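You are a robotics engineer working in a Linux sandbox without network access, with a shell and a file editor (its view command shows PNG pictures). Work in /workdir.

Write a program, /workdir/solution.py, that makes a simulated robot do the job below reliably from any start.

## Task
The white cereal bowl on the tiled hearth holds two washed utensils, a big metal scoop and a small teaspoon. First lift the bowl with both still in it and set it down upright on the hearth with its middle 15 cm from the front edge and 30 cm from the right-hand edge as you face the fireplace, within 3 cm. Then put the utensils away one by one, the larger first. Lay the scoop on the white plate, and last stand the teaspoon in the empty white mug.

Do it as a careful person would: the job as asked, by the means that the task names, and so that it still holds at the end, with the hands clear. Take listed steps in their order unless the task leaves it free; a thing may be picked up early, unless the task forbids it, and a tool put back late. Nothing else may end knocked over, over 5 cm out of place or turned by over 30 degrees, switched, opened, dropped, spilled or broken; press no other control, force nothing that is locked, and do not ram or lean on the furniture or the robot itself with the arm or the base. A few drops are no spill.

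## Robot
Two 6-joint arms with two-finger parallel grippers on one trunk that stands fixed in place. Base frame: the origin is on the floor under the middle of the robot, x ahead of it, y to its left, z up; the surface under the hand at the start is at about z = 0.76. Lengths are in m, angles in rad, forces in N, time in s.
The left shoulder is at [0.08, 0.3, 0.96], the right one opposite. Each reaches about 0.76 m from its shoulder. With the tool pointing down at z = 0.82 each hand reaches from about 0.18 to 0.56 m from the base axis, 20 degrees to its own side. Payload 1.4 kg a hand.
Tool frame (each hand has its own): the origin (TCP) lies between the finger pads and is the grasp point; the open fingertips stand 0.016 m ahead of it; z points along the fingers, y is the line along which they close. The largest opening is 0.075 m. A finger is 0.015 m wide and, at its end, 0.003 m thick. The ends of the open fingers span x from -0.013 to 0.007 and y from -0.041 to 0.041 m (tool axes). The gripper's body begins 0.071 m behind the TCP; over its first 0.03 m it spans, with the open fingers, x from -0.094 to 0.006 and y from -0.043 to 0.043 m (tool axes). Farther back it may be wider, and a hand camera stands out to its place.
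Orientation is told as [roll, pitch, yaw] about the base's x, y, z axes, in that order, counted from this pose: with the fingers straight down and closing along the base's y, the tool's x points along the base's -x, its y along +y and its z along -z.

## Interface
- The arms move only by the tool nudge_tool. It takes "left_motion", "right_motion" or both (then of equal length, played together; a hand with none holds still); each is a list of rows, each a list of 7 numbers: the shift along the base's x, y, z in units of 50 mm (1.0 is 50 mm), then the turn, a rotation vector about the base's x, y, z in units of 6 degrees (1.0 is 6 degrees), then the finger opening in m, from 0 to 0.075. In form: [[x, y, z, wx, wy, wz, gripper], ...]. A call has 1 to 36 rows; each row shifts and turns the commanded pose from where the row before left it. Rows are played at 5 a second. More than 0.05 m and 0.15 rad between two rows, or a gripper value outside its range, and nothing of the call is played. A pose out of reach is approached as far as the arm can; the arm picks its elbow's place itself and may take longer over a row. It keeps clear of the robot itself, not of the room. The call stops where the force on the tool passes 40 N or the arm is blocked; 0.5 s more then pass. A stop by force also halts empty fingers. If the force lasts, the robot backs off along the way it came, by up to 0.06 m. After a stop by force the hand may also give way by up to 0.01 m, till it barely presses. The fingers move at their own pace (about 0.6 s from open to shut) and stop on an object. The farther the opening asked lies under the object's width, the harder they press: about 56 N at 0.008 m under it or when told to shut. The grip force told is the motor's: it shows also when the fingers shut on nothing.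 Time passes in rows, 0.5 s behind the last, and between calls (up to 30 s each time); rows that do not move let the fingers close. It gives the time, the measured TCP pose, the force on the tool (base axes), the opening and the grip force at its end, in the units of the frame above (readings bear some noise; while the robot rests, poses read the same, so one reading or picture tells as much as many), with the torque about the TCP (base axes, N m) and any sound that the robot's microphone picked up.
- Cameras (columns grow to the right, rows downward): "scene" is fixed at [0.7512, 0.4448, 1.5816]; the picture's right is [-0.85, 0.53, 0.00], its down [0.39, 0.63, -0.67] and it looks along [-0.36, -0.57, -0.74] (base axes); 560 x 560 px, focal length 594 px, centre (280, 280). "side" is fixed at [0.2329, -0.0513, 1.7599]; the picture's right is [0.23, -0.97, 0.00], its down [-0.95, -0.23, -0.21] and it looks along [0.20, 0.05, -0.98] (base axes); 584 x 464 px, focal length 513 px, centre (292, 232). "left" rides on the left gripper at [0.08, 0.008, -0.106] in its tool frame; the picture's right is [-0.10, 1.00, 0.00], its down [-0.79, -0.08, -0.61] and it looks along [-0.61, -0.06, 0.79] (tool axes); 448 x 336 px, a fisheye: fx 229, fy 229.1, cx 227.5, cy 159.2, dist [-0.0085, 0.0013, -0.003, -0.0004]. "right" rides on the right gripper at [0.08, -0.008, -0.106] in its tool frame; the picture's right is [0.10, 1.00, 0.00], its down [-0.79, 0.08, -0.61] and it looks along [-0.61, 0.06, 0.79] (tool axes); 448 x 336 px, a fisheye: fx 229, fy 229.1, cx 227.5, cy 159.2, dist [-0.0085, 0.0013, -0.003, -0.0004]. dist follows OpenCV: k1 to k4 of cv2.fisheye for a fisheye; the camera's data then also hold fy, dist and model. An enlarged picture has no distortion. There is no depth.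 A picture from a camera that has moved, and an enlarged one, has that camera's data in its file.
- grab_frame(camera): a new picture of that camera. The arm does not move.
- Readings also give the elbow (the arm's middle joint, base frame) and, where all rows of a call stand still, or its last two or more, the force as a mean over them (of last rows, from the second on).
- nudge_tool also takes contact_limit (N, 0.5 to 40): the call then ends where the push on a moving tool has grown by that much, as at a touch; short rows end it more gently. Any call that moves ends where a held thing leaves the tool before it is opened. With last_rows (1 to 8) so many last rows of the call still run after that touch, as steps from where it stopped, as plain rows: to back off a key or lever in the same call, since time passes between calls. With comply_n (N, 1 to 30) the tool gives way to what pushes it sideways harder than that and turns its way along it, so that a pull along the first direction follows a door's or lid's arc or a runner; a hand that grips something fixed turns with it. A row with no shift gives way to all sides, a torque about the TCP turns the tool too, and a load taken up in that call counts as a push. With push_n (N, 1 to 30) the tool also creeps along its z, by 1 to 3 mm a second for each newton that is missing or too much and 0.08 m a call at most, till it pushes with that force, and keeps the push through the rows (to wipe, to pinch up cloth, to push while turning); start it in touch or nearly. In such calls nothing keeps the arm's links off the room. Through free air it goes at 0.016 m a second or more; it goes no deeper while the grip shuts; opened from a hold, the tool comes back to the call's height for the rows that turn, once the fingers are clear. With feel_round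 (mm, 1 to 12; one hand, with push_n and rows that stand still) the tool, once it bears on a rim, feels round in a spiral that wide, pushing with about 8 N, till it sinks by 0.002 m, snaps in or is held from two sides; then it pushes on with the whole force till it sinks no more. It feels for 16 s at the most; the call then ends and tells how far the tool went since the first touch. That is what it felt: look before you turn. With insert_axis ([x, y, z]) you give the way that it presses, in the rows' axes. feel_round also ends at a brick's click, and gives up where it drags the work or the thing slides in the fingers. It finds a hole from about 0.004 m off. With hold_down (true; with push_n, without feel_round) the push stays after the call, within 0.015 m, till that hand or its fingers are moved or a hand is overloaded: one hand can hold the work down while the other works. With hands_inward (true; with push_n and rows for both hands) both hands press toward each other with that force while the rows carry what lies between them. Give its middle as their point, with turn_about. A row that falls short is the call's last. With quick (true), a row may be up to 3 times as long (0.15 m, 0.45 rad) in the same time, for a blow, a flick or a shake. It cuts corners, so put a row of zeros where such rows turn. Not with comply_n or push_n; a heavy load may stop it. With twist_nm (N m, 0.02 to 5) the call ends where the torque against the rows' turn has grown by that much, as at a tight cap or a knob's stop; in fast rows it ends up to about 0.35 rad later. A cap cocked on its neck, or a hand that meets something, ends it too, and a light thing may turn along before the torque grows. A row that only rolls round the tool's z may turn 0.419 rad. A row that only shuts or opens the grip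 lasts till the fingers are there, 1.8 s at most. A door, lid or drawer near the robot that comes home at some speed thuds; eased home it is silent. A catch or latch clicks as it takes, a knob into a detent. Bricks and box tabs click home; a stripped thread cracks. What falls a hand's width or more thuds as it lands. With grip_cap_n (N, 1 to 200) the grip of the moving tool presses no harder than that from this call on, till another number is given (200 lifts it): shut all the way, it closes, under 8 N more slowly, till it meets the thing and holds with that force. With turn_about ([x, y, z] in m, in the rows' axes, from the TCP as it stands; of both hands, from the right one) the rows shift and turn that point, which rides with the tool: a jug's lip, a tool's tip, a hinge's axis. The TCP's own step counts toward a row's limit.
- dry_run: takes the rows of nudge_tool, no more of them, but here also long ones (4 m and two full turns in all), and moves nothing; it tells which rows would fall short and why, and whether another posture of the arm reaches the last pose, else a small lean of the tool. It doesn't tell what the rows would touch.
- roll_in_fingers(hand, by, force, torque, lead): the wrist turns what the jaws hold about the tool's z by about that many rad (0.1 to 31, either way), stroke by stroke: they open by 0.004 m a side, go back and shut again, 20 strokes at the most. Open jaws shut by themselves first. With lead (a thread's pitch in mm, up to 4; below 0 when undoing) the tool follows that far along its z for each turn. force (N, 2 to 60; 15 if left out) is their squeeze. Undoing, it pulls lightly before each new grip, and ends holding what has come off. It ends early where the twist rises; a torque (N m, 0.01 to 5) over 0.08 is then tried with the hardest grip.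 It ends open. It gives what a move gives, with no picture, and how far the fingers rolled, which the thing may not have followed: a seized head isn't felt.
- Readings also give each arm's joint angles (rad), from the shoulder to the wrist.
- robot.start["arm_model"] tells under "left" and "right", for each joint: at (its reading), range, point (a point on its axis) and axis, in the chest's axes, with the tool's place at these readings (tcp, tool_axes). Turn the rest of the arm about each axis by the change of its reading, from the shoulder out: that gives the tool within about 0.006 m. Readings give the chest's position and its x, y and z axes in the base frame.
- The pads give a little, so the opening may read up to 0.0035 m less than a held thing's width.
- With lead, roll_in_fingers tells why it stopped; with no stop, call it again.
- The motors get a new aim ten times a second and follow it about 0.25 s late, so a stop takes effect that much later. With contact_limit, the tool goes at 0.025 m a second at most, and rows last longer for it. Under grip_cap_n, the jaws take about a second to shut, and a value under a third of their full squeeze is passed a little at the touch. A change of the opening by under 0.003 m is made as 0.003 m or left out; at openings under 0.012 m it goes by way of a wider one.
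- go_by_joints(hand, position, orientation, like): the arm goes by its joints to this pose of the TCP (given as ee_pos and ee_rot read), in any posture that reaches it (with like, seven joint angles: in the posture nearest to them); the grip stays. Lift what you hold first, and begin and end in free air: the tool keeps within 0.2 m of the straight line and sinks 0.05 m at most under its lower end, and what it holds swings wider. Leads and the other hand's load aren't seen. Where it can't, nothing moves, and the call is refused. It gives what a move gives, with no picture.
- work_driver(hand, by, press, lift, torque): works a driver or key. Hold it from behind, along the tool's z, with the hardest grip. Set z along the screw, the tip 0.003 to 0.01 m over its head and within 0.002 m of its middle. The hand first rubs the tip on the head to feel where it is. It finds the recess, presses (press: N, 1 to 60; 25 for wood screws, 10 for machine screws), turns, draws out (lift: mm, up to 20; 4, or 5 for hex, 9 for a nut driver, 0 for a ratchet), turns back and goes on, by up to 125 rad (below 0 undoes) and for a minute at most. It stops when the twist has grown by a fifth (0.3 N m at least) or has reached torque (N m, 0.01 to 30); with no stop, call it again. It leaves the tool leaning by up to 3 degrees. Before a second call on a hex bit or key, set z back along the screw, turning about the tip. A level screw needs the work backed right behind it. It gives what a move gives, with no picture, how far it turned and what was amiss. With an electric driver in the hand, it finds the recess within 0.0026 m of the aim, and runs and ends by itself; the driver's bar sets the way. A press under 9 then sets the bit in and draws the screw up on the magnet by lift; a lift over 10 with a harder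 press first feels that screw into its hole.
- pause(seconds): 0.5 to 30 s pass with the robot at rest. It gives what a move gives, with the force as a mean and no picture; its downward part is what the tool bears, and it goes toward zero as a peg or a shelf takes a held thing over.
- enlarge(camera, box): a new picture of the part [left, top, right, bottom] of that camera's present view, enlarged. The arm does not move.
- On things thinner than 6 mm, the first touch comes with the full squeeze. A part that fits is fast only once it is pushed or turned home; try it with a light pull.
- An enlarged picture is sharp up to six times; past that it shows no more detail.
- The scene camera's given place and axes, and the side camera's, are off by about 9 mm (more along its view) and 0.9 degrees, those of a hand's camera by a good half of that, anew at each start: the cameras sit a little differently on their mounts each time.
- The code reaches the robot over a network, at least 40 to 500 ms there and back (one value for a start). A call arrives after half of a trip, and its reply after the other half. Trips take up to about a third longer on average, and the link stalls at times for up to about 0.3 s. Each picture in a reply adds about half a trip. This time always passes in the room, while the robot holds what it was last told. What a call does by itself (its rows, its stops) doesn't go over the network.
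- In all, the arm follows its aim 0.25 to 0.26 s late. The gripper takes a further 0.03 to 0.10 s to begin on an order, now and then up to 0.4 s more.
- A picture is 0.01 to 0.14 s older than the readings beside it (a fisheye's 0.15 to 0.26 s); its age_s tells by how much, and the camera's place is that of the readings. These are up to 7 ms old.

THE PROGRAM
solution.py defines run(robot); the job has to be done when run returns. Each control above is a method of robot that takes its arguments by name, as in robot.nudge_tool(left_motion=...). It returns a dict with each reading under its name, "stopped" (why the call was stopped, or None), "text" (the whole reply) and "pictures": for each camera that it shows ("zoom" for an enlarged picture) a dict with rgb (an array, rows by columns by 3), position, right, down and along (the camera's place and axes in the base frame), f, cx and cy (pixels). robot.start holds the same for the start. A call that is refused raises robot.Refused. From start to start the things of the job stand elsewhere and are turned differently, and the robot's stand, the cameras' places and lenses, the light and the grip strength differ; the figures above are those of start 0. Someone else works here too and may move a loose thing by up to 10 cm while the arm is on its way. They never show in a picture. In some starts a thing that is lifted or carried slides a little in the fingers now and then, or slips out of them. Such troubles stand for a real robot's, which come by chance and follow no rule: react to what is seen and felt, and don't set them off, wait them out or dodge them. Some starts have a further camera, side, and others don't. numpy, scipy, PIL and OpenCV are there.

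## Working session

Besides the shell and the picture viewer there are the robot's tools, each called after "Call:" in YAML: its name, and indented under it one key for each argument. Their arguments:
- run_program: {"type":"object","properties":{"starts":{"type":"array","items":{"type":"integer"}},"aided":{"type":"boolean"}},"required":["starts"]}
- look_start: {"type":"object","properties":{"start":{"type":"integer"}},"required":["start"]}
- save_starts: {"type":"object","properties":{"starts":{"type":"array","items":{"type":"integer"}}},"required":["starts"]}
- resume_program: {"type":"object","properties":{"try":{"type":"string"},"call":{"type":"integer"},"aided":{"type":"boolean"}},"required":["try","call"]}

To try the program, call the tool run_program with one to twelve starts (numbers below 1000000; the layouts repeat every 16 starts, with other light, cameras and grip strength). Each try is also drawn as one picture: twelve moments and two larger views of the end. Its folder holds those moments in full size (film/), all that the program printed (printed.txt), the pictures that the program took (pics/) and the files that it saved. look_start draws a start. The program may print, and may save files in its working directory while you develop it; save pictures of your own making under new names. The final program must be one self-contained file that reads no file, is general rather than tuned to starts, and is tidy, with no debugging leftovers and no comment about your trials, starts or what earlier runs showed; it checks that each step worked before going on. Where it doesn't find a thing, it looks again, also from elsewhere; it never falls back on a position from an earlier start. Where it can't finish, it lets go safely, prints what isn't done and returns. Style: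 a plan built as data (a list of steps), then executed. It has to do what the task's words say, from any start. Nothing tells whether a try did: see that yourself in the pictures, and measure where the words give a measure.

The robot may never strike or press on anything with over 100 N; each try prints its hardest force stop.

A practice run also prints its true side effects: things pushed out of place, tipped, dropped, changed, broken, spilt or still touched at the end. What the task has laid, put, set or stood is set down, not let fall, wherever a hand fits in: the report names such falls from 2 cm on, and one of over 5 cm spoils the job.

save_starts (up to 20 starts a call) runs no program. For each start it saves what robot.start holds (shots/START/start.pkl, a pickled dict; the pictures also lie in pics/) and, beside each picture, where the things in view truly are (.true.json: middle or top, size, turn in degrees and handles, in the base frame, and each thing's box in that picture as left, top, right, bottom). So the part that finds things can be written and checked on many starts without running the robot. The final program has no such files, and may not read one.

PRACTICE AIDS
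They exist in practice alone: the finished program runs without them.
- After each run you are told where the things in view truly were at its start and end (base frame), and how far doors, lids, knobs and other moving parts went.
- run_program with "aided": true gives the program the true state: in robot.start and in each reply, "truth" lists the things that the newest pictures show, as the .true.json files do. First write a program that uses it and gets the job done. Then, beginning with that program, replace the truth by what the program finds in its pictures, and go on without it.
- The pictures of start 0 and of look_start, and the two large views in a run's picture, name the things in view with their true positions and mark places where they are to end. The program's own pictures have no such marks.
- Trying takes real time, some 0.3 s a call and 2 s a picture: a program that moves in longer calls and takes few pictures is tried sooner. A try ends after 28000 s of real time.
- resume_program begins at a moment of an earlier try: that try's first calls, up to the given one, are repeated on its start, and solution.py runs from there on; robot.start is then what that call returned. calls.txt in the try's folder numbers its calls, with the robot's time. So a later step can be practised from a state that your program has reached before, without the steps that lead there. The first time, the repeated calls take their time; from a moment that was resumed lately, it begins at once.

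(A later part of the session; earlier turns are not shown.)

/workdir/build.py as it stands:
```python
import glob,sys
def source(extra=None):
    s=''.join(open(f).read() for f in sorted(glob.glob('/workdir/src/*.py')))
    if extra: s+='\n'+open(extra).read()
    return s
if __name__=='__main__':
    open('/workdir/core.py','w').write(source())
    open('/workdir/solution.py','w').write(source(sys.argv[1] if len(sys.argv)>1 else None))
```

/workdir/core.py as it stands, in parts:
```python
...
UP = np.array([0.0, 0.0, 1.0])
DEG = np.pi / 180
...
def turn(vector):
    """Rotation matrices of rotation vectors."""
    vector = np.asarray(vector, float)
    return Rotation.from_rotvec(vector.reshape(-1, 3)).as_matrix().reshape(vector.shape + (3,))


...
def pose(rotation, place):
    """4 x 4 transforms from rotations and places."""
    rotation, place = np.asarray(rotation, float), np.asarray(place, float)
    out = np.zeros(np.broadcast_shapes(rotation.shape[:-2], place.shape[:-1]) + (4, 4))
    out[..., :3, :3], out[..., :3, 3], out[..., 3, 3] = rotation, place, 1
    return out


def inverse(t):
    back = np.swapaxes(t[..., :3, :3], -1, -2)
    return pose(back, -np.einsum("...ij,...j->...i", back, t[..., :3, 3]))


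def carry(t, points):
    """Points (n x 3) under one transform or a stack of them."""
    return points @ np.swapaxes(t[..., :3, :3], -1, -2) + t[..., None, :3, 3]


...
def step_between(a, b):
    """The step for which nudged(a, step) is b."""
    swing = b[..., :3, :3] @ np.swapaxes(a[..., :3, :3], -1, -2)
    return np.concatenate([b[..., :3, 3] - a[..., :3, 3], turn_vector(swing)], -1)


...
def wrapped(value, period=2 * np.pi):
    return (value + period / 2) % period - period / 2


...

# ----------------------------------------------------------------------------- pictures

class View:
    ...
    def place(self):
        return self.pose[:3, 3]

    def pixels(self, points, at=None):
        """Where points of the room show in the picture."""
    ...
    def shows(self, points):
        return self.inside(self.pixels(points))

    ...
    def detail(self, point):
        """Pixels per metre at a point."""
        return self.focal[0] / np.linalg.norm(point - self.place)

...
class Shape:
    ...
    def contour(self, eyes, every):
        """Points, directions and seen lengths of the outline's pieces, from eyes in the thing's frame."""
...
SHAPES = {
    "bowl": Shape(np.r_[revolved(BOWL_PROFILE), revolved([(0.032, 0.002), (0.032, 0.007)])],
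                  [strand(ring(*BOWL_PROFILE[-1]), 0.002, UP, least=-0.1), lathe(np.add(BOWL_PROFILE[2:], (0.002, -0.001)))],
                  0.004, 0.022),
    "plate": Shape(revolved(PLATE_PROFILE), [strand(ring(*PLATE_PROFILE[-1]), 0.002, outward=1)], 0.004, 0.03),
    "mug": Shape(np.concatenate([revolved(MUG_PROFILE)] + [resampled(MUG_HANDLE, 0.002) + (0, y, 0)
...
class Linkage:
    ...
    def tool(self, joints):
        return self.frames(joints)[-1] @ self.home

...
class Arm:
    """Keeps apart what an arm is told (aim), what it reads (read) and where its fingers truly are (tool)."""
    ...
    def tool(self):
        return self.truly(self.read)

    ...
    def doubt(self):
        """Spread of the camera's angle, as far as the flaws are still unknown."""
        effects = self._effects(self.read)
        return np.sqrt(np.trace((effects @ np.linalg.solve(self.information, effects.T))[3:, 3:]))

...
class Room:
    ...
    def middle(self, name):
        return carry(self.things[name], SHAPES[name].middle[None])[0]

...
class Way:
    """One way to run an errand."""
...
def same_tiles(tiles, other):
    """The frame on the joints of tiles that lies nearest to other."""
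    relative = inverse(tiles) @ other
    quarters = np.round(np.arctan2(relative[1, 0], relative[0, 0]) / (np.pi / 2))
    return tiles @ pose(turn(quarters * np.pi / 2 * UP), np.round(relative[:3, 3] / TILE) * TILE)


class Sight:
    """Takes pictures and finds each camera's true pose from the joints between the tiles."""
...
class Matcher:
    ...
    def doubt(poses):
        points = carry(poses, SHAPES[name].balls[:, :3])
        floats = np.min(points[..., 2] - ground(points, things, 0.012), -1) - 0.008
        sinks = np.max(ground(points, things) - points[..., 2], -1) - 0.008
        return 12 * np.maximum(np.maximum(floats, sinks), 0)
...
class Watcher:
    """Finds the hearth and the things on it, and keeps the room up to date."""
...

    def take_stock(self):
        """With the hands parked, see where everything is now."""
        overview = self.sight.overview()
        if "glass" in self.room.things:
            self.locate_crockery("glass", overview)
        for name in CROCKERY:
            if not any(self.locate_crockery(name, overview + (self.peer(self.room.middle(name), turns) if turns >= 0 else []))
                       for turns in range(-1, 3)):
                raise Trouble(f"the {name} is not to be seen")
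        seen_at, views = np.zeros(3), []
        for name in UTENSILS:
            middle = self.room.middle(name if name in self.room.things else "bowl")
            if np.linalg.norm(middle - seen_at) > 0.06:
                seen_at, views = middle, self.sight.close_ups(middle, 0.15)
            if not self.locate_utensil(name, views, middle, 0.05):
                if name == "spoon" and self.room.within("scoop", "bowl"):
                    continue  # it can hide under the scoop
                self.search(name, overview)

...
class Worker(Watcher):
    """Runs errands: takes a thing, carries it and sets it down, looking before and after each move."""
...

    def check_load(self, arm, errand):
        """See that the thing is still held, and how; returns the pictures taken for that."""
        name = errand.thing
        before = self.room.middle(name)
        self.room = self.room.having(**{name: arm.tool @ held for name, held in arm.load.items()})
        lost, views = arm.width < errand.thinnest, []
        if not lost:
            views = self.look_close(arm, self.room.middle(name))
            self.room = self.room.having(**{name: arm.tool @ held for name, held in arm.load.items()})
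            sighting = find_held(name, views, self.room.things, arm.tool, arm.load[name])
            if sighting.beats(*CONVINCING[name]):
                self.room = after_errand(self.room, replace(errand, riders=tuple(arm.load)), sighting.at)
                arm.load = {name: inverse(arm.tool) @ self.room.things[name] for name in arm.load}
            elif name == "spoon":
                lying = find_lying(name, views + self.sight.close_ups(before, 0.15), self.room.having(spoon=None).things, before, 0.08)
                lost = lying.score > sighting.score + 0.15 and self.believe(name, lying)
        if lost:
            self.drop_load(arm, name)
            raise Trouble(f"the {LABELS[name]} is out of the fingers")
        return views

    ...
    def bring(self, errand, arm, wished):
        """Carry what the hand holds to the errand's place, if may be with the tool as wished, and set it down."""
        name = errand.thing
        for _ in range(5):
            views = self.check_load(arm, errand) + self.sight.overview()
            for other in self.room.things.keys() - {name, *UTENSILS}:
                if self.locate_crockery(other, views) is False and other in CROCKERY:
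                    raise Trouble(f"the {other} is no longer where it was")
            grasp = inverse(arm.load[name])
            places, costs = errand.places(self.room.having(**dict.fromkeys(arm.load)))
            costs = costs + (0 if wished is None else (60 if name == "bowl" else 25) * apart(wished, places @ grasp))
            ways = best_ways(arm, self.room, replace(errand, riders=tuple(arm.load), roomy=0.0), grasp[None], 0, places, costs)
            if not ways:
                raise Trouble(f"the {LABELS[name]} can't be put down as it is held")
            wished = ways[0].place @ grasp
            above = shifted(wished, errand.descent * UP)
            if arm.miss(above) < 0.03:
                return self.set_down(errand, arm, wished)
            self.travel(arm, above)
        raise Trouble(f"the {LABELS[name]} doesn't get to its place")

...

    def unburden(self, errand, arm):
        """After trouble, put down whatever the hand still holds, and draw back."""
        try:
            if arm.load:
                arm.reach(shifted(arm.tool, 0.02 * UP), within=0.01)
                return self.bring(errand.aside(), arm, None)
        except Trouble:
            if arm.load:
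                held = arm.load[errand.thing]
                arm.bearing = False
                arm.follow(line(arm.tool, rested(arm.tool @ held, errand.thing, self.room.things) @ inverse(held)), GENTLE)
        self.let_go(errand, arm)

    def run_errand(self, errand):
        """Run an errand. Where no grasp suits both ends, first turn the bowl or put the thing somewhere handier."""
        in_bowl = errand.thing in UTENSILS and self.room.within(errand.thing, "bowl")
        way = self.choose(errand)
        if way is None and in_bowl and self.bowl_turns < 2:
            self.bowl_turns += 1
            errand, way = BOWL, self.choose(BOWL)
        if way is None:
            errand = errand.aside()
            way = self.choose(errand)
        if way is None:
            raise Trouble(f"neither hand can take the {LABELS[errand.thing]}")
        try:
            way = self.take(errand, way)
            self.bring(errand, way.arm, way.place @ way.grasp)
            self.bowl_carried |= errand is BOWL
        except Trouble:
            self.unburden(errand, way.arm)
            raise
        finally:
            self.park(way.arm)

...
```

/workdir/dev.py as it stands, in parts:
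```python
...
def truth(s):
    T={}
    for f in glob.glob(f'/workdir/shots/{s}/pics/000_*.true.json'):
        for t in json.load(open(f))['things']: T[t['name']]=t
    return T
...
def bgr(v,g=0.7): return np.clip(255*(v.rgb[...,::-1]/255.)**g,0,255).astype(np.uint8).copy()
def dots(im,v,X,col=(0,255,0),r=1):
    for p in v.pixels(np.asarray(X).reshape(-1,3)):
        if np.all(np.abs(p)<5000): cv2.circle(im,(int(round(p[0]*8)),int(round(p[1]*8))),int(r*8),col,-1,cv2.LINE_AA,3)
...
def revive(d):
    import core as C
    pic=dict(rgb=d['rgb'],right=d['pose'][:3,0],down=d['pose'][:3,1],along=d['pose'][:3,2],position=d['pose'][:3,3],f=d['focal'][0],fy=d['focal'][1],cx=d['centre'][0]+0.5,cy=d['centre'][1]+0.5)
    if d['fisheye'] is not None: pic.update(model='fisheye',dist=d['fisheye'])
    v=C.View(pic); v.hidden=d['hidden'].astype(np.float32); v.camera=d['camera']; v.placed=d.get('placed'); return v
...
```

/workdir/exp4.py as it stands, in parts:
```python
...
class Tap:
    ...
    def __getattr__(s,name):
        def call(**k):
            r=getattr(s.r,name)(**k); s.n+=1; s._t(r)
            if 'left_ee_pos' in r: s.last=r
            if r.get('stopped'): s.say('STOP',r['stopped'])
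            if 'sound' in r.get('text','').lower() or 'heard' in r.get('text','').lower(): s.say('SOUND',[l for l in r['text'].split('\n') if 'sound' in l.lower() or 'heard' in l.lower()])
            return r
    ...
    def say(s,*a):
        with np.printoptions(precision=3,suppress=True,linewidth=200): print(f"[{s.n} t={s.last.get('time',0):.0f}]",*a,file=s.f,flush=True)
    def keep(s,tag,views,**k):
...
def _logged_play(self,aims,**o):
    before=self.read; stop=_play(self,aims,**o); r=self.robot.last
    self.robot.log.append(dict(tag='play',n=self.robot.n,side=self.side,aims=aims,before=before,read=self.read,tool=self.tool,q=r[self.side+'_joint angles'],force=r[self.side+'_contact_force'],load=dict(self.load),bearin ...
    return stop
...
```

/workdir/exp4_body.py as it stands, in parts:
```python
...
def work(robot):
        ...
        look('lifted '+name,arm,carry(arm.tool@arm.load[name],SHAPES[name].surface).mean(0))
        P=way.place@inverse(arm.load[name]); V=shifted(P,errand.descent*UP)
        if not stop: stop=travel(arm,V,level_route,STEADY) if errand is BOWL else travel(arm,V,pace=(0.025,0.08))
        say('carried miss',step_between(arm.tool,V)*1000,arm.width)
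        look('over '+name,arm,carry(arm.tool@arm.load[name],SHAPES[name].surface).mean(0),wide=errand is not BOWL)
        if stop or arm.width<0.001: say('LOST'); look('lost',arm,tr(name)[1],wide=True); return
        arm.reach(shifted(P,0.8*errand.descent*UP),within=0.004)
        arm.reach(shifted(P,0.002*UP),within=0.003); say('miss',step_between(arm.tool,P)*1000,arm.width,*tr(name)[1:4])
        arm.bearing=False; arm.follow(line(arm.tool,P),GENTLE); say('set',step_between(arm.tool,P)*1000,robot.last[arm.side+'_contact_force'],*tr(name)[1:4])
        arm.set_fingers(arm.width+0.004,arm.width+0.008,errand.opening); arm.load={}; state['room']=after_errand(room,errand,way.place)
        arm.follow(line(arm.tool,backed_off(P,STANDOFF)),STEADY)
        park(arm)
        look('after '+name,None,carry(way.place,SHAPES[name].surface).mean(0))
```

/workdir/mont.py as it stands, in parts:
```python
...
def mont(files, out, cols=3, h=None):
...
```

```bash
cd /workdir && cat src/j_find.py src/k_hearth.py; cat dev.py t_show.py t_out.py; sed -n 1,30p t_find.py
```

```text
# ----------------------------------------------------------------------------- finding things by their outlines

TILE_RED = 0.3  # the tiles are redder than this, crockery and steel are not
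CROCKERY, UTENSILS = ("plate", "bowl", "mug"), ("scoop", "spoon")
FOOT = {"plate": 0.085, "bowl": 0.06, "mug": 0.035, "glass": 0.035}  # radius within which nothing else can stand
SLIDING, SPINNING, LOOSE = np.array([(1, 1, 0, 0, 0, 0), (1, 1, 0, 0, 0, 1), (1, 1, 1, 1, 1, 1)])


@dataclass
class Sighting:
    at: np.ndarray
    score: float
    seen: float  # how much of the outline is in sight, summed over the views
    agrees: float  # how much of that lies on edges

    def beats(self, score, agrees):
        return self.score > score and self.agrees > agrees


def depths(view, things):
    """Distance of the nearest of these things behind every fourth pixel."""
    table = np.full(view.size[::-1] // 4 + 1, 9, np.float32)
    for name, at in things.items():
        points = carry(at, SHAPES[name].surface)
        pixels = view.pixels(points)
        inside = view.inside(pixels, 0)
        columns, rows = (pixels[inside] / 4).astype(int).T
        np.minimum.at(table, (rows, columns), np.linalg.norm(points[inside] - view.place, axis=1))
    return cv2.morphologyEx(table, cv2.MORPH_OPEN, np.ones((3, 3), np.uint8))


def depth_at(view, table, pixels):
    columns, rows = np.moveaxis((np.clip(pixels, 0, view.size - 1) / 4).astype(int), -1, 0)
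    return table[rows, columns]


class Matcher:
    """Tells how well one thing, at this or that pose, agrees with a set of views."""

    def __init__(self, name, views, things):
        self.name, self.shape, self.views = name, SHAPES[name], views
        others = {other: at for other, at in things.items() if other not in (name, "glass")}
        self.depths = [depths(view, others) for view in views]

    def _open(self, view, depth, points, pixels):
        distance = np.linalg.norm(points - view.place, axis=-1)
        return view.free(pixels) & (distance < depth_at(view, depth, pixels) + 0.003)

    def redness(self, poses, count=30):
        """In how many views, as a sum of shares, the thing would cover tiles that are in plain sight."""
        points = carry(poses, self.shape.balls[::len(self.shape.balls) // count + 1, :3])
        total = np.zeros(len(poses))
        for view in self.views:
            pixels = view.pixels(points)
            total += np.mean(view.free(pixels) * np.clip((lookup(view.red, pixels) - TILE_RED) / 0.15, 0, 1), -1)
        return total * {"glass": 0, "spoon": 0.5}.get(self.name, 1)

    def tally(self, poses, slack, every=1):
        """For each view: the share of the outline in sight, the share on edges, and what chance would give."""
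        result = []
        for view, depth in zip(self.views, self.depths):
            points, ways, lengths = self.shape.contour(carry(inverse(poses), view.place[None])[:, 0], every)
            points = carry(poses, points)
            pixels, normals = view.outline(points, ways @ np.swapaxes(poses[:, :3, :3], 1, 2))
            weights = lengths * self._open(view, depth, points, pixels) / self.shape.outline[:, -1].sum()
            distance, crowding = view.edge_near(pixels, normals)
            spread = np.hypot(slack * view.focal[0] / np.linalg.norm(points - view.place, axis=-1), 0.9)
            hits, chance = np.exp(-0.5 * (distance / spread) ** 2), 1 - np.exp(-2.5 * spread * crowding)
            result.append([np.sum(weights * part, -1) for part in (1, hits, chance)])
        return np.moveaxis(np.array(result), 1, 0)

    def score(self, poses, slack, every=1):
        scores = []
        for part in np.array_split(poses, len(poses) // 2000 + 1):
            seen, hits, chance = self.tally(part, slack, every).sum(1)
            scores.append(hits - chance - 0.15 * seen - 0.5 * self.redness(part))
        return np.concatenate(scores)

    def judge(self, at):
        seen, hits, chance = self.tally(at[None], 0.0012)[..., 0].sum(1)
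        return Sighting(at, self.score(at[None], 0.0012)[0], seen, (hits - chance) / max(seen - chance, 0.05))

    def best(self, poses, freedom, doubt=lambda poses: 0, keep=96):
        """Improve the most promising of these poses, ever more exactly and ever fewer of them."""
        rng = np.random.default_rng(0)
        middle = pose(np.eye(3), self.shape.middle)
        extent = np.ptp(self.shape.surface, axis=0) / 2
        scale = np.r_[1, 1, 1, 1.3 / np.sqrt(np.sum(extent ** 2) - extent ** 2)] * freedom
        marks = self.shape.middle + np.diag(extent)[:1 + 2 * (self.name in UTENSILS)] * freedom[5]

        def varied(poses, steps):
            return poses @ nudged(middle, steps * scale) @ inverse(middle)

        def value(poses, slack, pieces):
            return self.score(poses, slack, len(self.shape.outline) // pieces + 1) - doubt(poses)

        def distinct(poses, values, count, apart):
            order = np.argsort(-values)[:count * 30]
            places = np.c_[carry(poses[order], marks).reshape(len(order), -1), poses[order, :3, 3]]
            alike = np.linalg.norm(places - places[:, None], axis=-1) < apart
            return poses[order[~np.tril(alike, -1).any(1)][:count]]

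        values = self.score(poses, 0.003, len(self.shape.outline) // 50 + 1)
        for stride, slack in ((0.005, 0.003), (0.004, 0.0025), (0.003, 0.002), (0.002, 0.0015)):
            poses, keep = distinct(poses, values, keep, 2.5 * stride), max(keep // 2, 3)
            for _ in range(4 if freedom[3] else 2):
                steps = rng.normal(size=(len(poses), 24, 6)) * stride * rng.uniform(0.2, 1.2, (len(poses), 24, 1))
                tries = varied(poses[:, None], steps * (np.arange(24) > 0)[:, None])
                values = value(tries.reshape(-1, 4, 4), slack, 60).reshape(len(poses), -1)
                poses, values = tries[np.arange(len(poses)), values.argmax(1)], values.max(1)
        found = []
        for at in distinct(poses, values, 3, 0.005):
            for slack in (0.002, 0.001):
                step, top = climb(lambda steps: value(varied(at, steps), slack, 200), np.zeros(6), [slack] * 6,
                                  rounds=6 if freedom[3] else 3, crowd=64)
                at = varied(at, step)
            found.append((top, at))
        return self.judge(max(found, key=lambda pair: pair[0])[1])


def lying_poses(name, things, middle, radius, count):
    """Random poses in which a utensil could lie, with its middle within radius."""
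    rng = np.random.default_rng(0)
    shape = SHAPES[name]
    places = middle + heading(rng.uniform(0, 2 * np.pi, count)) * radius * np.sqrt(rng.uniform(size=(count, 1)))
    kind = rng.uniform(size=count)
    roll = np.where(kind < 0.25, rng.uniform(0, 2 * np.pi, count), rng.normal(0, 0.3, count) + np.pi * (kind > 0.8))
    spin, roll = turn(rng.uniform(0, 2 * np.pi, (count, 1)) * UP), turn(roll[:, None] * [1, 0, 0])
    cover = shape.balls[::len(shape.balls) // 50 + 1, :3]
    best = pose(spin, places + UP)
    for pitch in np.array([0, 5, -5, 11, -11, 18, -18, 26, -26, 35, -35, 45, -45]) * DEG:
        poses = pose(spin @ turn(np.array([0, pitch, 0])) @ roll, places)
        points = carry(poses, cover - shape.middle)
        poses[:, 2, 3] += np.max(ground(points, things, 0.01) - points[..., 2], -1) + rng.normal(0, 0.002, count)
        best = np.where(poses[:, 2:3, 3:] < best[:, 2:3, 3:], poses, best)
    return best @ pose(np.eye(3), -shape.middle)


def unrest(name, things):
    """A measure of how far a utensil floats over what is under it, or sinks into it."""
    def doubt(poses):
        points = carry(poses, SHAPES[name].balls[:, :3])
        floats = np.min(points[..., 2] - ground(points, things, 0.012), -1) - 0.008
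        sinks = np.max(ground(points, things) - points[..., 2], -1) - 0.008
        return 12 * np.maximum(np.maximum(floats, sinks), 0)
    return doubt


def find_standing(name, views, things, middle, half):
    """The best place on the hearth for a piece of crockery or the glass, within half of middle."""
    matcher = Matcher(name, views, things)
    spin = np.arctan2(*things[name][1::-1, 0]) if name in things else 0
    poses = pose(turn(spin * UP), level_grid(middle, half, 0.007, LEVEL).reshape(-1, 3))
    crowding = np.zeros(len(poses))
    for other, at in things.items():
        if other != name and other not in UTENSILS:
            crowding += 9 * (np.linalg.norm(poses[:, :2, 3] - at[:2, 3], axis=1) < FOOT[name] + FOOT[other])
    unlikely = crowding + matcher.redness(poses, 8)
    sighting = matcher.best(poses[unlikely < unlikely.min() + 0.8], SLIDING, keep=16 if half > 0.03 else 3)
    if name == "mug" and half > 0.03:
        spins = turn(np.arange(0, 360, 8)[:, None] * DEG * UP)
        sighting = matcher.best(pose(spins, sighting.at[:3, 3]), SPINNING, keep=4)
    return sighting


def find_lying(name, views, things, middle, radius):
    """The best resting pose for a utensil within radius of middle; its last known pose is tried too."""
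    poses = lying_poses(name, things, middle, radius, int(1.2e6 * radius))
    if name in things:
        poses = np.concatenate([things[name][None], poses])
    return Matcher(name, views, things).best(poses, LOOSE, unrest(name, things))


def find_held(name, views, things, tool, held):
    """The best pose for a thing in the fingers, which may have swung or slid from held (in the tool frame)."""
    rng = np.random.default_rng(0)
    count, loose = (20000, 1) if name in UTENSILS else (2000, 0.35)
    steps = rng.normal(size=(count, 6)) * [0.005, 0.003, 0.005, 0.12 * loose, 0.3 * loose, 0.15 * loose]
    own = rng.normal(size=(count, 6)) * {"spoon": (0.006, 0, 0, 1.2, 0, 0), "scoop": (0.006, 0, 0, 0.25, 0, 0)}.get(name, 0)
    expected = tool @ held
    poses = tool @ nudged(np.eye(4), steps) @ held @ nudged(np.eye(4), own)
    poses[0] = expected
    pinch = carry(inverse(held), np.zeros((1, 3))) * ((1, 0, 0) if name in UTENSILS else 1)

    def doubt(poses):
        slid = np.linalg.norm(carry(poses, pinch) - carry(expected, pinch), axis=-1)[:, 0]
        return 8 * np.maximum(slid - 0.003, 0) + 0.03 * np.linalg.norm(step_between(expected, poses)[:, 3:], axis=1)

    return Matcher(name, views, things).best(poses, LOOSE, doubt, keep=64 if name in UTENSILS else 8)


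def find_in_mug(views, things):
    """The best pose for the teaspoon with its tip on the mug's bottom."""
    rng = np.random.default_rng(0)
    count, mug = 20000, things["mug"][:3, 3]
    tips = mug + 0.009 * UP + heading(rng.uniform(0, 2 * np.pi, count)) * rng.uniform(0, 0.032, (count, 1))
    rims = mug + 0.095 * UP + heading(rng.uniform(0, 2 * np.pi, count)) * 0.033
    down = unit(tips - rims)
    across = unit(np.cross(down, heading(rng.uniform(0, 2 * np.pi, count))))
    poses = pose(np.stack([down, across, np.cross(down, across)], -1), tips - 0.07 * down)

    def doubt(poses):
        tips = carry(poses, np.array([[0.07, 0, 0]]))[:, 0] - mug
        return 12 * (np.maximum(np.hypot(tips[:, 0], tips[:, 1]) - 0.036, 0) + np.maximum(np.abs(tips[:, 2] - 0.009) - 0.006, 0))

    return Matcher("spoon", views, things).best(poses, LOOSE, doubt, keep=32)


def place_on_things(view, things):
    """The pose, near the view's own, from which the crockery's outlines best fit the picture; None if none does."""
    matchers = [Matcher(name, [view], things) for name in CROCKERY if name in things]
    spread = np.repeat([0.003, 0.012], 3)

    def score(steps, slack):
        moves = view.pose @ inverse(nudged(view.pose, steps))
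        fit = sum(matcher.score(moves @ things[matcher.name], slack, 2) for matcher in matchers)
        return fit - 0.006 * np.sum((steps / spread) ** 2, 1)

    step = np.zeros(6)
    for slack in (0.003, 0.0015, 0.001):
        step, top = climb(lambda steps: score(steps, slack), step, spread * slack / 0.003)
    return nudged(view.pose, step) if top > 0.08 else None

# ----------------------------------------------------------------------------- the hearth's edges and what else stands on it

def joints_end(views, axes):
    """Where along x the joints that run that way begin, and how plainly the views show that."""
    cell = 0.003
    places = np.arange(-1.4, 1.4, cell)
    points = carry(axes, combinations(places, np.arange(-10, 11) * TILE, 0).reshape(len(places), -1, 3))
    aside = 1.3 * GROUT * axes[:3, 1]
    present, absent = np.zeros((2,) + points.shape[:2])
    for view in views:
        pixels = [view.pixels(points + k * aside) for k in (-1, 0, 1)]
        good = view.free(pixels[0]) & view.free(pixels[2]) & (np.linalg.norm(pixels[2] - pixels[0], axis=-1) > 3.5)
        before, middle, after = (lookup(view.red, part) for part in pixels)
        grout = np.clip((np.minimum(before, after) - middle - 0.04) / 0.08, 0, 1)
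        present, absent = present + good * grout, absent + good * (1 - grout)
    balance = np.tanh(2 * present / (1 + 0.15 * absent)) - 0.45 * np.tanh(2 * (present + absent))
    running = np.cumsum(balance, 0) * cell
    balance = balance[:, np.max(running - np.minimum.accumulate(running), 0) > 0.08].sum(1)
    start = np.argmin(np.cumsum(balance))
    span = int(0.05 / cell)
    return places[start] + cell / 2, min(np.sum(balance[start:start + span]), -np.sum(balance[:start][-span:])) / span


def find_hearth(views, tiles):
    """A frame on the hearth's front right corner (x inward, y to the left), and how plain the edges are."""
    axes = tiles @ pose(turn(np.arange(4)[:, None] * np.pi / 2 * UP), (0, 0, 0))
    places, plainness = np.array([joints_end(views, frame) for frame in axes]).T
    front = np.argmax(plainness * (inverse(axes)[:, 0, 3] < places))
    both = [front, (front + 1) % 4]
    return axes[front] @ pose(np.eye(3), np.r_[places[both], 0]), plainness[both]


def find_clutter(views, things, tiles, hearth):
    """Distances, on the room's raster, to whatever else stands on the hearth: all that no view sees through."""
    axes = [np.arange(low, high + 1e-6, Room.CELL) for low, high in zip(Room.LOW, Room.HIGH)]
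    cells = np.stack(np.meshgrid(*axes, indexing="ij"), -1)
    points = cells[:, :, 2:15]
    clear, blocked = np.zeros((2,) + points.shape[:-1])
    for view in views:
        pixels = view.pixels(points)
        behind = onto_level(view.place, unit(points - view.place), LEVEL)
        known = depth_at(view, cv2.erode(depths(view, things), np.ones((3, 3), np.uint8)), pixels) < 5
        good = view.free(pixels) & ~known & np.all(carry(inverse(hearth), behind)[..., :2] > 0.01, -1)
        on_joint = np.abs(wrapped(carry(inverse(tiles), behind)[..., :2], TILE)).min(-1) < GROUT
        red, light = lookup(view.red, pixels), lookup(view.rgb, pixels)[..., 1]
        tile = (red > TILE_RED) & (red < 1.0)
        clear += good & tile
        blocked += good & ~tile & ~on_joint & (light > 23)
    taken = clear <= blocked // 5
    for name, at in things.items():
        taken &= SHAPES[name].distance(at, points) > 0.012
    for level in range(1, taken.shape[2]):
        under = taken[..., level - 1]
        taken[..., level] &= ndimage.binary_dilation(under) if level % 2 else under
    taken &= ndimage.maximum_filter(blocked, (1, 1, 3)) >= 2
    solid = np.zeros(cells.shape[:-1], bool)
    solid[:, :, 2:15] = ndimage.binary_opening(taken, np.ones((2, 2, 3), bool))
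    solid[0, 0, 0] = True
    solid = np.maximum.accumulate(solid[..., ::-1], -1)[..., ::-1]
    return np.float32(ndimage.distance_transform_edt(~solid) * Room.CELL - 0.006)
import pickle, json, glob, numpy as np, cv2, os
def shot(s): return pickle.load(open(f'/workdir/shots/{s}/start.pkl','rb'))
def truth(s):
    T={}
    for f in glob.glob(f'/workdir/shots/{s}/pics/000_*.true.json'):
        for t in json.load(open(f))['things']: T[t['name']]=t
    return T
def hearth_true(T):
    t=T['hearth front strip']; a=np.radians(t['yaw']+90)
    u=np.array([np.cos(a),np.sin(a)]); v=np.array([-u[1],u[0]])
    o=np.array(t['top'][:2])-0.145*u-0.95*v
    return o,a
def loadpic(path):
    path=path[:-4] if path.endswith('.png') else path
    d=json.load(open(path+'.json'))
    for k in ('position','right','down','along','dist'):
        if k in d: d[k]=np.array(d[k])
    d['rgb']=cv2.imread(path+'.png')[...,::-1].copy()
    return d
def proj(p,X):
    c=(X-p['position'])@np.array([p['right'],p['down'],p['along']]).T
    if 'dist' in p:
        r=np.hypot(c[...,0],c[...,1])+1e-12; th=np.arctan2(r,c[...,2]); k=p['dist']
        td=th*(1+k[0]*th**2+k[1]*th**4+k[2]*th**6+k[3]*th**8)
        return np.stack([p['cx']+p['f']*td*c[...,0]/r,p['cy']+p['fy']*td*c[...,1]/r],-1)
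    z=np.maximum(c[...,2],1e-3)
    return np.stack([p['cx']+p['f']*c[...,0]/z,p['cy']+p['f']*c[...,1]/z],-1)

def true_tiles(s):
    import core as C
    o,a=hearth_true(truth(s)); H=C.pose(C.turn(a*C.UP),[o[0],o[1],0.76]); return H@C.pose(np.eye(3),[0.1125,0.1055,0])
def loc_fixed(pic,G):
    import core as C
    v=C.View(pic); g=C.guess_tiles(v,np.array([0.55,0,0.76]))
    P,n,I=C.fit_to_tiles(v,g,v.told,(0.02,0.03))
    rel=C.inverse(G)@g; a=np.round(np.arctan2(rel[1,0],rel[0,0])/(np.pi/2))*np.pi/2
    T=G@C.pose(C.turn(a*C.UP),np.round(rel[:3,3]/C.TILE)*C.TILE)
    v.pose=T@C.inverse(g)@P; return v
def loc_hand(pic,G):
    import core as C
    v=C.View(pic); piv=v.place+0.13*v.told[:3,2]
    c=[C.fit_to_tiles(v,G,p,(0.015,0.05)) for p in C.search_tiles(v,G,v.told,piv,8.4*C.DEG)]
    P,n,I=max(c,key=lambda x:x[1]*(np.linalg.norm(x[0][:3,3]-v.told[:3,3])<0.05)); v.pose=P; v.n=n; return v
def zoom_of(z,v):
    import core as C
    w=C.View(z); w.pose=v.pose@C.inverse(v.told)@w.told; return w
def upright(v,X,half,size=600):
    """virtual upright camera aimed at X"""
    import core as C
    z=C.unit(X-v.place); x=C.unit(np.cross(z,C.UP)); y=np.cross(z,x)
    f=size/2*np.linalg.norm(X-v.place)/half
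    pic=dict(rgb=np.zeros((size,size,3)),right=x,down=y,along=z,position=v.place,f=f,cx=size/2,cy=size/2)
    w=C.View(pic); g=np.stack(np.meshgrid(np.arange(size),np.arange(size)),-1).astype(float)
    px=v.pixels(w.place+w.rays(g)); pic['rgb']=C.lookup(v.rgb,px)*v.inside(px,0)[...,None]
    return C.View(pic)
def bgr(v,g=0.7): return np.clip(255*(v.rgb[...,::-1]/255.)**g,0,255).astype(np.uint8).copy()
def dots(im,v,X,col=(0,255,0),r=1):
    for p in v.pixels(np.asarray(X).reshape(-1,3)):
        if np.all(np.abs(p)<5000): cv2.circle(im,(int(round(p[0]*8)),int(round(p[1]*8))),int(r*8),col,-1,cv2.LINE_AA,3)
def ticks(im,step=50):
    for x in range(0,im.shape[1],step):
        for y in range(0,im.shape[0],step):
            cv2.drawMarker(im,(x,y),(255,255,0),0,5,1)
            if x==0: cv2.putText(im,str(y),(3,y+4),0,0.35,(255,255,0),1)
            if y==0: cv2.putText(im,str(x),(x-8,12),0,0.35,(255,255,0),1)
def revive(d):
    import core as C
    pic=dict(rgb=d['rgb'],right=d['pose'][:3,0],down=d['pose'][:3,1],along=d['pose'][:3,2],position=d['pose'][:3,3],f=d['focal'][0],fy=d['focal'][1],cx=d['centre'][0]+0.5,cy=d['centre'][1]+0.5)
    if d['fisheye'] is not None: pic.update(model='fisheye',dist=d['fisheye'])
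    v=C.View(pic); v.hidden=d['hidden'].astype(np.float32); v.camera=d['camera']; v.placed=d.get('placed'); return v
def runlog(name):
    return pickle.load(open(glob.glob(f'/workdir/runs/{name}*/log.pkl')[0],'rb'))
from dev import *; import sys; from mont import mont
L=runlog(sys.argv[1]); tags=sys.argv[3:]
ims=[]
for e in L:
    if e['tag']!='play' and (not tags or any(e['tag'].startswith(t) for t in tags)):
        for d in e['views']:
            im=np.clip(255*(d['rgb'][...,::-1]/255.)**0.7,0,255).astype(np.uint8).copy()
            im=cv2.resize(im,(int(im.shape[1]*330/im.shape[0]),330),interpolation=cv2.INTER_AREA)[:,:440]
            cv2.putText(im,e['tag']+' '+d['camera'],(3,14),0,0.45,(0,255,255),1); ims.append(im)
mont(ims,'v/a.png',int(sys.argv[2]))
from dev import *; from core import *; import sys,time; from mont import mont
from t_plan import SC,SP
np.set_printoptions(precision=2,suppress=True,linewidth=170)
def draw(im,v,name,P,col=(0,255,0),M=None):
    sh=SHAPES[name]; p,w,l=sh.contour(carry(inverse(P),v.place[None]),1); X=carry(P,p[0]); ok=l[0]>0
    if M is not None: ok&=M._open(v,M.depths[M.views.index(v)],X,v.pixels(X))
    dots(im,v,X[ok],col,1)
def crop(im,v,X,r,size=300):
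    c=v.pixels(X); h=max(r*v.detail(X),20); k=size/2/h
    return cv2.warpAffine(im,np.array([[k,0,size/2-k*c[0]],[0,k,size/2-k*c[1]]]),(size,size),flags=cv2.INTER_CUBIC)
if __name__=='__main__':
  ims=[]
  for run in ('010_start20','010_start25'):
    L=runlog(run); e=[e for e in L if e['tag']=='start'][0]; vs=[revive(d) for d in e['views']]; th=dict(e['things'])
    th['glass']=e['W']@pose(np.eye(3),np.r_[e['truth']['tumbler']['centre'][:2],0.76])
    for n in th:
        M=Matcher(n,vs,th); t=M.tally(th[n][None],0.001)[...,0]; print(n,t[0],t[1]/(t[0]+1e-9),t[2]/(t[0]+1e-9),M.redness(th[n][None]))
    for v in vs:
        im=bgr(v)
        for n in th: draw(im,v,n,th[n],M=Matcher(n,[v],th))
        ims.append(im[:,:560])
  mont(ims,'v/a.png',4,400)
from dev import *; from core import *; import sys,time; from mont import mont; from t_out import draw,crop
np.set_printoptions(precision=1,suppress=True,linewidth=170)
NAMES=dict(bowl='cereal bowl',scoop='popcorn scoop',spoon='teaspoon',mug='mug',plate='side plate',glass='tumbler')
def err(n,P,e):
    t=e['truth'][NAMES[n]]; c=carry(e['W'],np.array([t['centre']]))[0]; m=carry(P,SHAPES[n].middle[None])[0]
    yaw=wrapped(np.arctan2(P[1,0],P[0,0])-np.arctan2(e['W'][1,0],e['W'][0,0])-t['yaw']*DEG)/DEG
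    return f"{(m-c)*1000} yaw{yaw:.0f}"
def fmt(f): return f"sc{f.score:.2f} seen{f.seen:.2f} ag{f.agrees:.2f}"
if __name__=='__main__':
 for run in sys.argv[2:]:
    L=runlog(run); es=[e for e in L if e['tag'].startswith(('survey','start'))]; e=es[-1]
    vs=[revive(d) for x in es for d in x['views'] if d['camera']!='side' or sys.argv[1]=='1']; wide=[v for v in vs if v.focal[0]<1000]; th={}
    print('==',run,len(vs))
    for n in ('plate','bowl','mug','glass'):
        t=time.time(); M=Matcher(n,wide,th); P=standing_poses((0.6,0),0.7,0.01); P=P[(P[:,0,3]>0.15)&(P[:,0,3]<1.0)]
        r=M.redness(P,8); P=P[r<0.8]
        f=M.best(P,0.007,SLIDING,keep=16)
        if n=='mug': f=M.best(f.at@pose(turn(np.arange(36)[:,None]*10*DEG*UP),[0,0,0]),0.003,SPINNING,keep=4)
        th[n]=f.at; print(n,len(P),fmt(f),err(n,f.at,e),f'{time.time()-t:.1f}s')
    for n in UTENSILS:
        t=time.time(); near=[v for v in vs if v.shows(th['bowl'][:3,3]) and v.detail(th['bowl'][:3,3])>700]; M=Matcher(n,near,th)
        P=lying_poses(n,th,th['bowl'][:3,3],0.06 if n=='scoop' else 0.04,12000); t1=time.time()-t
        f=M.best(P,0.008 if n=='scoop' else 0.005,LOOSE,unrest(n,th)); th[n]=f.at; print(n,len(near),fmt(f),err(n,f.at,e),f'{t1:.1f} {time.time()-t:.1f}s')
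    pickle.dump(th,open(f'v/th_{run}.pkl','wb'))
```

```bash
cd /workdir && cat > dbg.py <<'EOF'
# ---- development logging only
import pickle, time as _time, traceback as _tb, functools as _ft
_NAMES=dict(bowl='cereal bowl',scoop='popcorn scoop',spoon='teaspoon',mug='mug',plate='side plate',glass='tumbler')
class Tap:
    def __init__(s,robot):
        s.r=robot; s.start=robot.start; s.truth={}; s.log=[]; s.views={}; s.alive=[]; s.n=0; s.pics=0; s.f=open('log.txt','w'); s.last=robot.start; s._t(robot.start); s.Refused=robot.Refused; s.depth=0
    def _t(s,r):
        for t in r.get('truth') or []: s.truth[t['name']]=t
    def __getattr__(s,name):
        def call(**k):
            r=getattr(s.r,name)(**k); s.n+=1; s._t(r); s.pics+=len(r.get('pictures') or {})
            if 'left_ee_pos' in r: s.last=r
            if r.get('stopped'): s.say('STOP',r['stopped'])
            snd=[l for l in r.get('text','').split('\n') if 'sound' in l.lower() or 'heard' in l.lower()]
            if snd: s.say('SOUND',snd)
            return r
        return call
    def say(s,*a):
        with np.printoptions(precision=3,suppress=True,linewidth=200): print(f"[{s.n} t={s.last.get('time',0):.0f}]"+' '*s.depth,*a,file=s.f,flush=True)
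    def ids(s,views):
        out=[]
        for v in views:
            if not hasattr(v,'_id'):
                v._id=len(s.views); s.views[v._id]=dict(rgb=cv2.imencode('.png',v.rgb.astype(np.uint8))[1],focal=v.focal,centre=v.centre,fisheye=v.fisheye,camera=v.camera,n=s.n,truth=dict(s.truth))
            s.views[v._id].update(pose=v.pose,hidden=np.packbits(v.hidden>0.5),placed=v.placed); out.append(v._id)
        return out
    def keep(s,tag,views,**k):
        s.log.append(dict(tag=tag,n=s.n,truth=dict(s.truth),views=s.ids(views),**k)); return len(s.log)-1
    def close(s): pickle.dump(dict(log=s.log,views=s.views),open('log.pkl','wb'))
    def world(s):
        t=s.truth.get('hearth front strip'); w=getattr(s,'worker',None)
        if t is None or w is None or w.sight.tiles is None: return None
        a=np.radians(t['yaw']+90); u=np.array([np.cos(a),np.sin(a)]); v=np.array([-u[1],u[0]]); o=np.array(t['top'][:2])-0.145*u-0.95*v
        G=pose(turn(a*UP),[o[0],o[1],0.76])@pose(np.eye(3),[0.1125,0.1055,0])
        return same_tiles(w.sight.tiles,G)@inverse(G)
    def err(s,name,at):
        W=s.world(); t=s.truth.get(_NAMES[name])
        if W is None or t is None or 'centre' not in t: return ''
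        c=carry(W,np.array([t['centre']]))[0]; m=carry(at,SHAPES[name].middle[None])[0]
        yaw=wrapped(np.arctan2(at[1,0],at[0,0])-np.arctan2(W[1,0],W[0,0])-t['yaw']*DEG)/DEG
        return 'ERR(%.0f %.0f %.0f)'%tuple((m-c)*1000)+(f' yaw{yaw:.0f}' if name in ('scoop','spoon','mug') else '')
_T=None
def _brief(at):
    return '(%.3f %.3f %.3f'%tuple(at[:3,3])+' hd%.0f dip%.0f up%.2f)'%(np.arctan2(at[1,0],at[0,0])/DEG,-np.arcsin(at[2,0])/DEG,at[2,2])
def _finder(fn):
    @_ft.wraps(fn)
    def f(*a):
        t=_time.process_time(); r=fn(*a); t=_time.process_time()-t
        name,rest=(a[0],a[1:]) if isinstance(a[0],str) else ('spoon',a)
        k=_T.keep(fn.__name__,rest[0],name=name,things=dict(rest[1]),args=rest[2:],at=r.at,W=_T.world(),result=(r.score,r.seen,r.agrees))
        _T.say(f'#{k} {fn.__name__} {name} v{_T.ids(rest[0])} sc{r.score:.2f} seen{r.seen:.2f} ag{r.agrees:.2f}',_brief(r.at),_T.err(name,r.at),f'{t:.0f}s'*(t>3))
        return r
    return f
find_standing,find_lying,find_held,find_in_mug=map(_finder,(find_standing,find_lying,find_held,find_in_mug))
_fh=find_hearth
def find_hearth(views,tiles):
    h,p=_fh(views,tiles); W=_T.world(); e=''
    if W is not None:
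        t=_T.truth['hearth front strip']; a=np.radians(t['yaw']+90); u=np.array([np.cos(a),np.sin(a)]); v=np.array([-u[1],u[0]]); o=np.array(t['top'][:2])-0.145*u-0.95*v
        e=step_between(np.eye(4),inverse(W@pose(turn(a*UP),[o[0],o[1],0.76]))@h)
    k=_T.keep('hearth',views,hearth=h,tiles=tiles,things=dict(_T.worker.room.things),W=W); _T.say(f'#{k} hearth',_brief(h),p,e); return h,p
_pt=place_on_things
def place_on_things(view,things):
    r=_pt(view,things); _T.say('place_on_things',None if r is None else step_between(view.pose,r)); return r
_ph=Sight._place_hand
def _place_hand(self,view,arm):
    e=arm.camera; d=arm.doubt(); _ph(self,view,arm); _T.say('hand view',_T.ids([view]),arm.side,'placed' if view.placed else 'NOT PLACED',f'doubt{d/DEG:.1f}',step_between(e,view.pose)*np.repeat([1000,1/DEG],3))
Sight._place_hand=_place_hand
_play=Arm.play
def _logged_play(self,aims,**o):
    before=self.read; stop=_play(self,aims,**o); r=self.robot.last
    _T.log.append(dict(tag='play',n=_T.n,side=self.side,aims=aims,before=before,read=self.read,tool=self.tool,q=r[self.side+'_joint angles'],force=r[self.side+'_contact_force'],load=dict(self.load),bearing=self.bearing,width=self.width,stop=stop,views=[]))
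    if self.load or stop: _T.say('play',len(aims),'tool',self.tool[:3,3],'F',np.round(r[self.side+'_contact_force'],1),'w%.4f'%self.width)
    return stop
Arm.play=_logged_play
_reach=Arm.reach
def _lreach(self,tool,*a,**k):
    s=_reach(self,tool,*a,**k); _T.say('reach miss',step_between(tool,self.tool)*np.repeat([1000,1/DEG],3),'F',np.round(_T.last[self.side+'_contact_force'],1)); return s
Arm.reach=_lreach
_sf=Arm.set_fingers
def _lsf(self,*o):
    _sf(self,*o); _T.say('fingers',o[-1],'w%.4f'%self.width)
Arm.set_fingers=_lsf
def _show(x):
    if isinstance(x,Errand): return x.thing
    if isinstance(x,Arm): return x.side
    if isinstance(x,Way):
        return f'Way({x.arm.side} cost{x.cost:.2f} grasp{x.grasp[:3,3].round(3)} place{_brief(x.place)})'
    if isinstance(x,(str,bool,int,float)) or x is None: return str(x)
    if isinstance(x,np.ndarray) and x.shape==(4,4): return str(x[:3,3].round(3))
    if isinstance(x,np.ndarray) and x.ndim==1: return str(x.round(3))
    if isinstance(x,tuple): return ' '.join(_show(y) for y in x if isinstance(y,float))
    return '.'
def _trace(cls,name):
    fn=getattr(cls,name)
    def f(self,*a):
        t=_time.process_time(); _T.say('>',name,*map(_show,a)); _T.depth+=1
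        if name in ('choose','take','bring','set_down'): _T.keep(name,[],things=dict(self.room.things),hearth=self.room.hearth,clutter=np.float16(self.room.clutter) if name=='choose' else None,arms={s:{k:v for k,v in vars(x).items() if k not in('robot','link')} for s,x in self.arms.items()})
        try: r=fn(self,*a)
        except Trouble as e:
            _T.depth-=1; _T.say('! TROUBLE in',name,e); raise
        _T.depth-=1; t=_time.process_time()-t
        if name in ('choose','take'): _T.say('<',name,_show(r),f'{t:.0f}s')
        return r
    setattr(cls,name,f)
for _n in ('survey','take_stock','search','peer','choose','take','check_load','bring','set_down','let_go','unburden','run_errand','park'):
    if hasattr(Worker,_n): _trace(Worker,_n)
_route=Watcher.route
def _lroute(self,arm,start,end,load):
    t=_time.process_time(); p,c=_route(self,arm,start,end,load); t=_time.process_time()-t
    _T.say('route',arm.side,end[:3,3],f'cost{c:.2f} top{p[:,2,3].max():.3f}',f'{t:.0f}s'*(t>2)); return p,c
Watcher.route=_lroute
_wi=Worker.__init__
def _lwi(self,robot): _wi(self,robot); _T.worker=self
Worker.__init__=_lwi
_run=run
def run(robot):
    global _T
    _T=Tap(robot)
    try: _run(_T)
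    except Exception:
        _T.say(_tb.format_exc()); print(_tb.format_exc()[-700:])
    finally:
        _T.say('END pics',_T.pics,'cpu',_time.process_time()); _T.close()
EOF
cat >> dev.py <<'EOF'
class Log:
    def __init__(s,name):
        s.dir=sorted(glob.glob(f'/workdir/runs/{name}*'))[0]; d=pickle.load(open(s.dir+'/log.pkl','rb')); s.log=d['log']; s.raw=d['views']; s.cache={}
    def view(s,i):
        if i not in s.cache:
            d=dict(s.raw[i]); d['rgb']=cv2.imdecode(d['rgb'],1); h,w=d['rgb'].shape[:2]; d['hidden']=np.unpackbits(d['hidden'])[:h*w].reshape(h,w); s.cache[i]=revive(d)
        return s.cache[i]
    def views(s,e): return [s.view(i) for i in (s.log[e] if isinstance(e,int) else e)['views']]
EOF
cat > show.py <<'EOF'
"""show.py RUN k k k ... : the views of these log entries, with the found outline drawn in"""
from dev import *; from core import *; import sys; from mont import mont
def draw(im,v,name,P,col=(0,255,0),k=1):
    sh=SHAPES[name]; p,w,l=sh.contour(carry(inverse(P),v.place[None]),1); X=carry(P,p[0]); dots(im,v,X[l[0]>0],col,k)
def crop(im,v,X,r,size=380):
    c=v.pixels(X); h=min(max(r*v.detail(X),20),260); k=size/2/h
    return cv2.warpAffine(im,np.array([[k,0,size/2-k*c[0]],[0,k,size/2-k*c[1]]]),(size,size),flags=cv2.INTER_CUBIC)
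if __name__=='__main__':
    L=Log(sys.argv[1]); ims=[]
    for k in sys.argv[2:]:
        if k[0]=='v':
            v=L.view(int(k[1:])); im=bgr(v); im=cv2.resize(im,(int(im.shape[1]*380/im.shape[0]),380),interpolation=cv2.INTER_AREA); cv2.putText(im,f'{k} {v.camera}',(3,14),0,0.45,(0,255,255),1); ims.append(im); continue
        e=L.log[int(k)]
        for i,v in zip(e['views'],L.views(e)):
            im=bgr(v); X=carry(e['at'],SHAPES[e['name']].middle[None])[0]
            if not v.shows(X): continue
            draw(im,v,e['name'],e['at'],k=0.6 if v.detail(X)<1500 else 1); im=crop(im,v,X,0.13)
            cv2.putText(im,f"#{k} {e['name']} v{i} {v.camera}",(3,14),0,0.45,(0,255,255),1); ims.append(im)
    mont(ims,'v/a.png',min(4,len(ims)) if ims[0].shape[1]<420 else 3)
EOF
cat mont.py; python build.py dbg.py && python -c "import solution" && echo ok
```

```text
import sys, cv2, numpy as np
def mont(files, out, cols=3, h=None):
    ims=[cv2.imread(f) if isinstance(f,str) else f for f in files]
    if h: ims=[cv2.resize(i,(int(i.shape[1]*h/i.shape[0]),h),interpolation=cv2.INTER_AREA if h<i.shape[0] else cv2.INTER_CUBIC) for i in ims]
    H=max(i.shape[0] for i in ims); W=max(i.shape[1] for i in ims)
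    rows=(len(ims)+cols-1)//cols
    M=np.zeros((rows*H,min(cols,len(ims))*W,3),np.uint8)
    for k,i in enumerate(ims):
        M[k//cols*H:k//cols*H+i.shape[0],k%cols*W:k%cols*W+i.shape[1]]=i
        if isinstance(files[k],str): cv2.putText(M,files[k].split('/')[-1][:-4],(k%cols*W+3,k//cols*H+14),0,0.45,(0,255,255),1)
    cv2.imwrite(out,M)
if __name__=='__main__':
    mont(sys.argv[4:], sys.argv[1], int(sys.argv[2]), int(sys.argv[3]) or None)
ok
```

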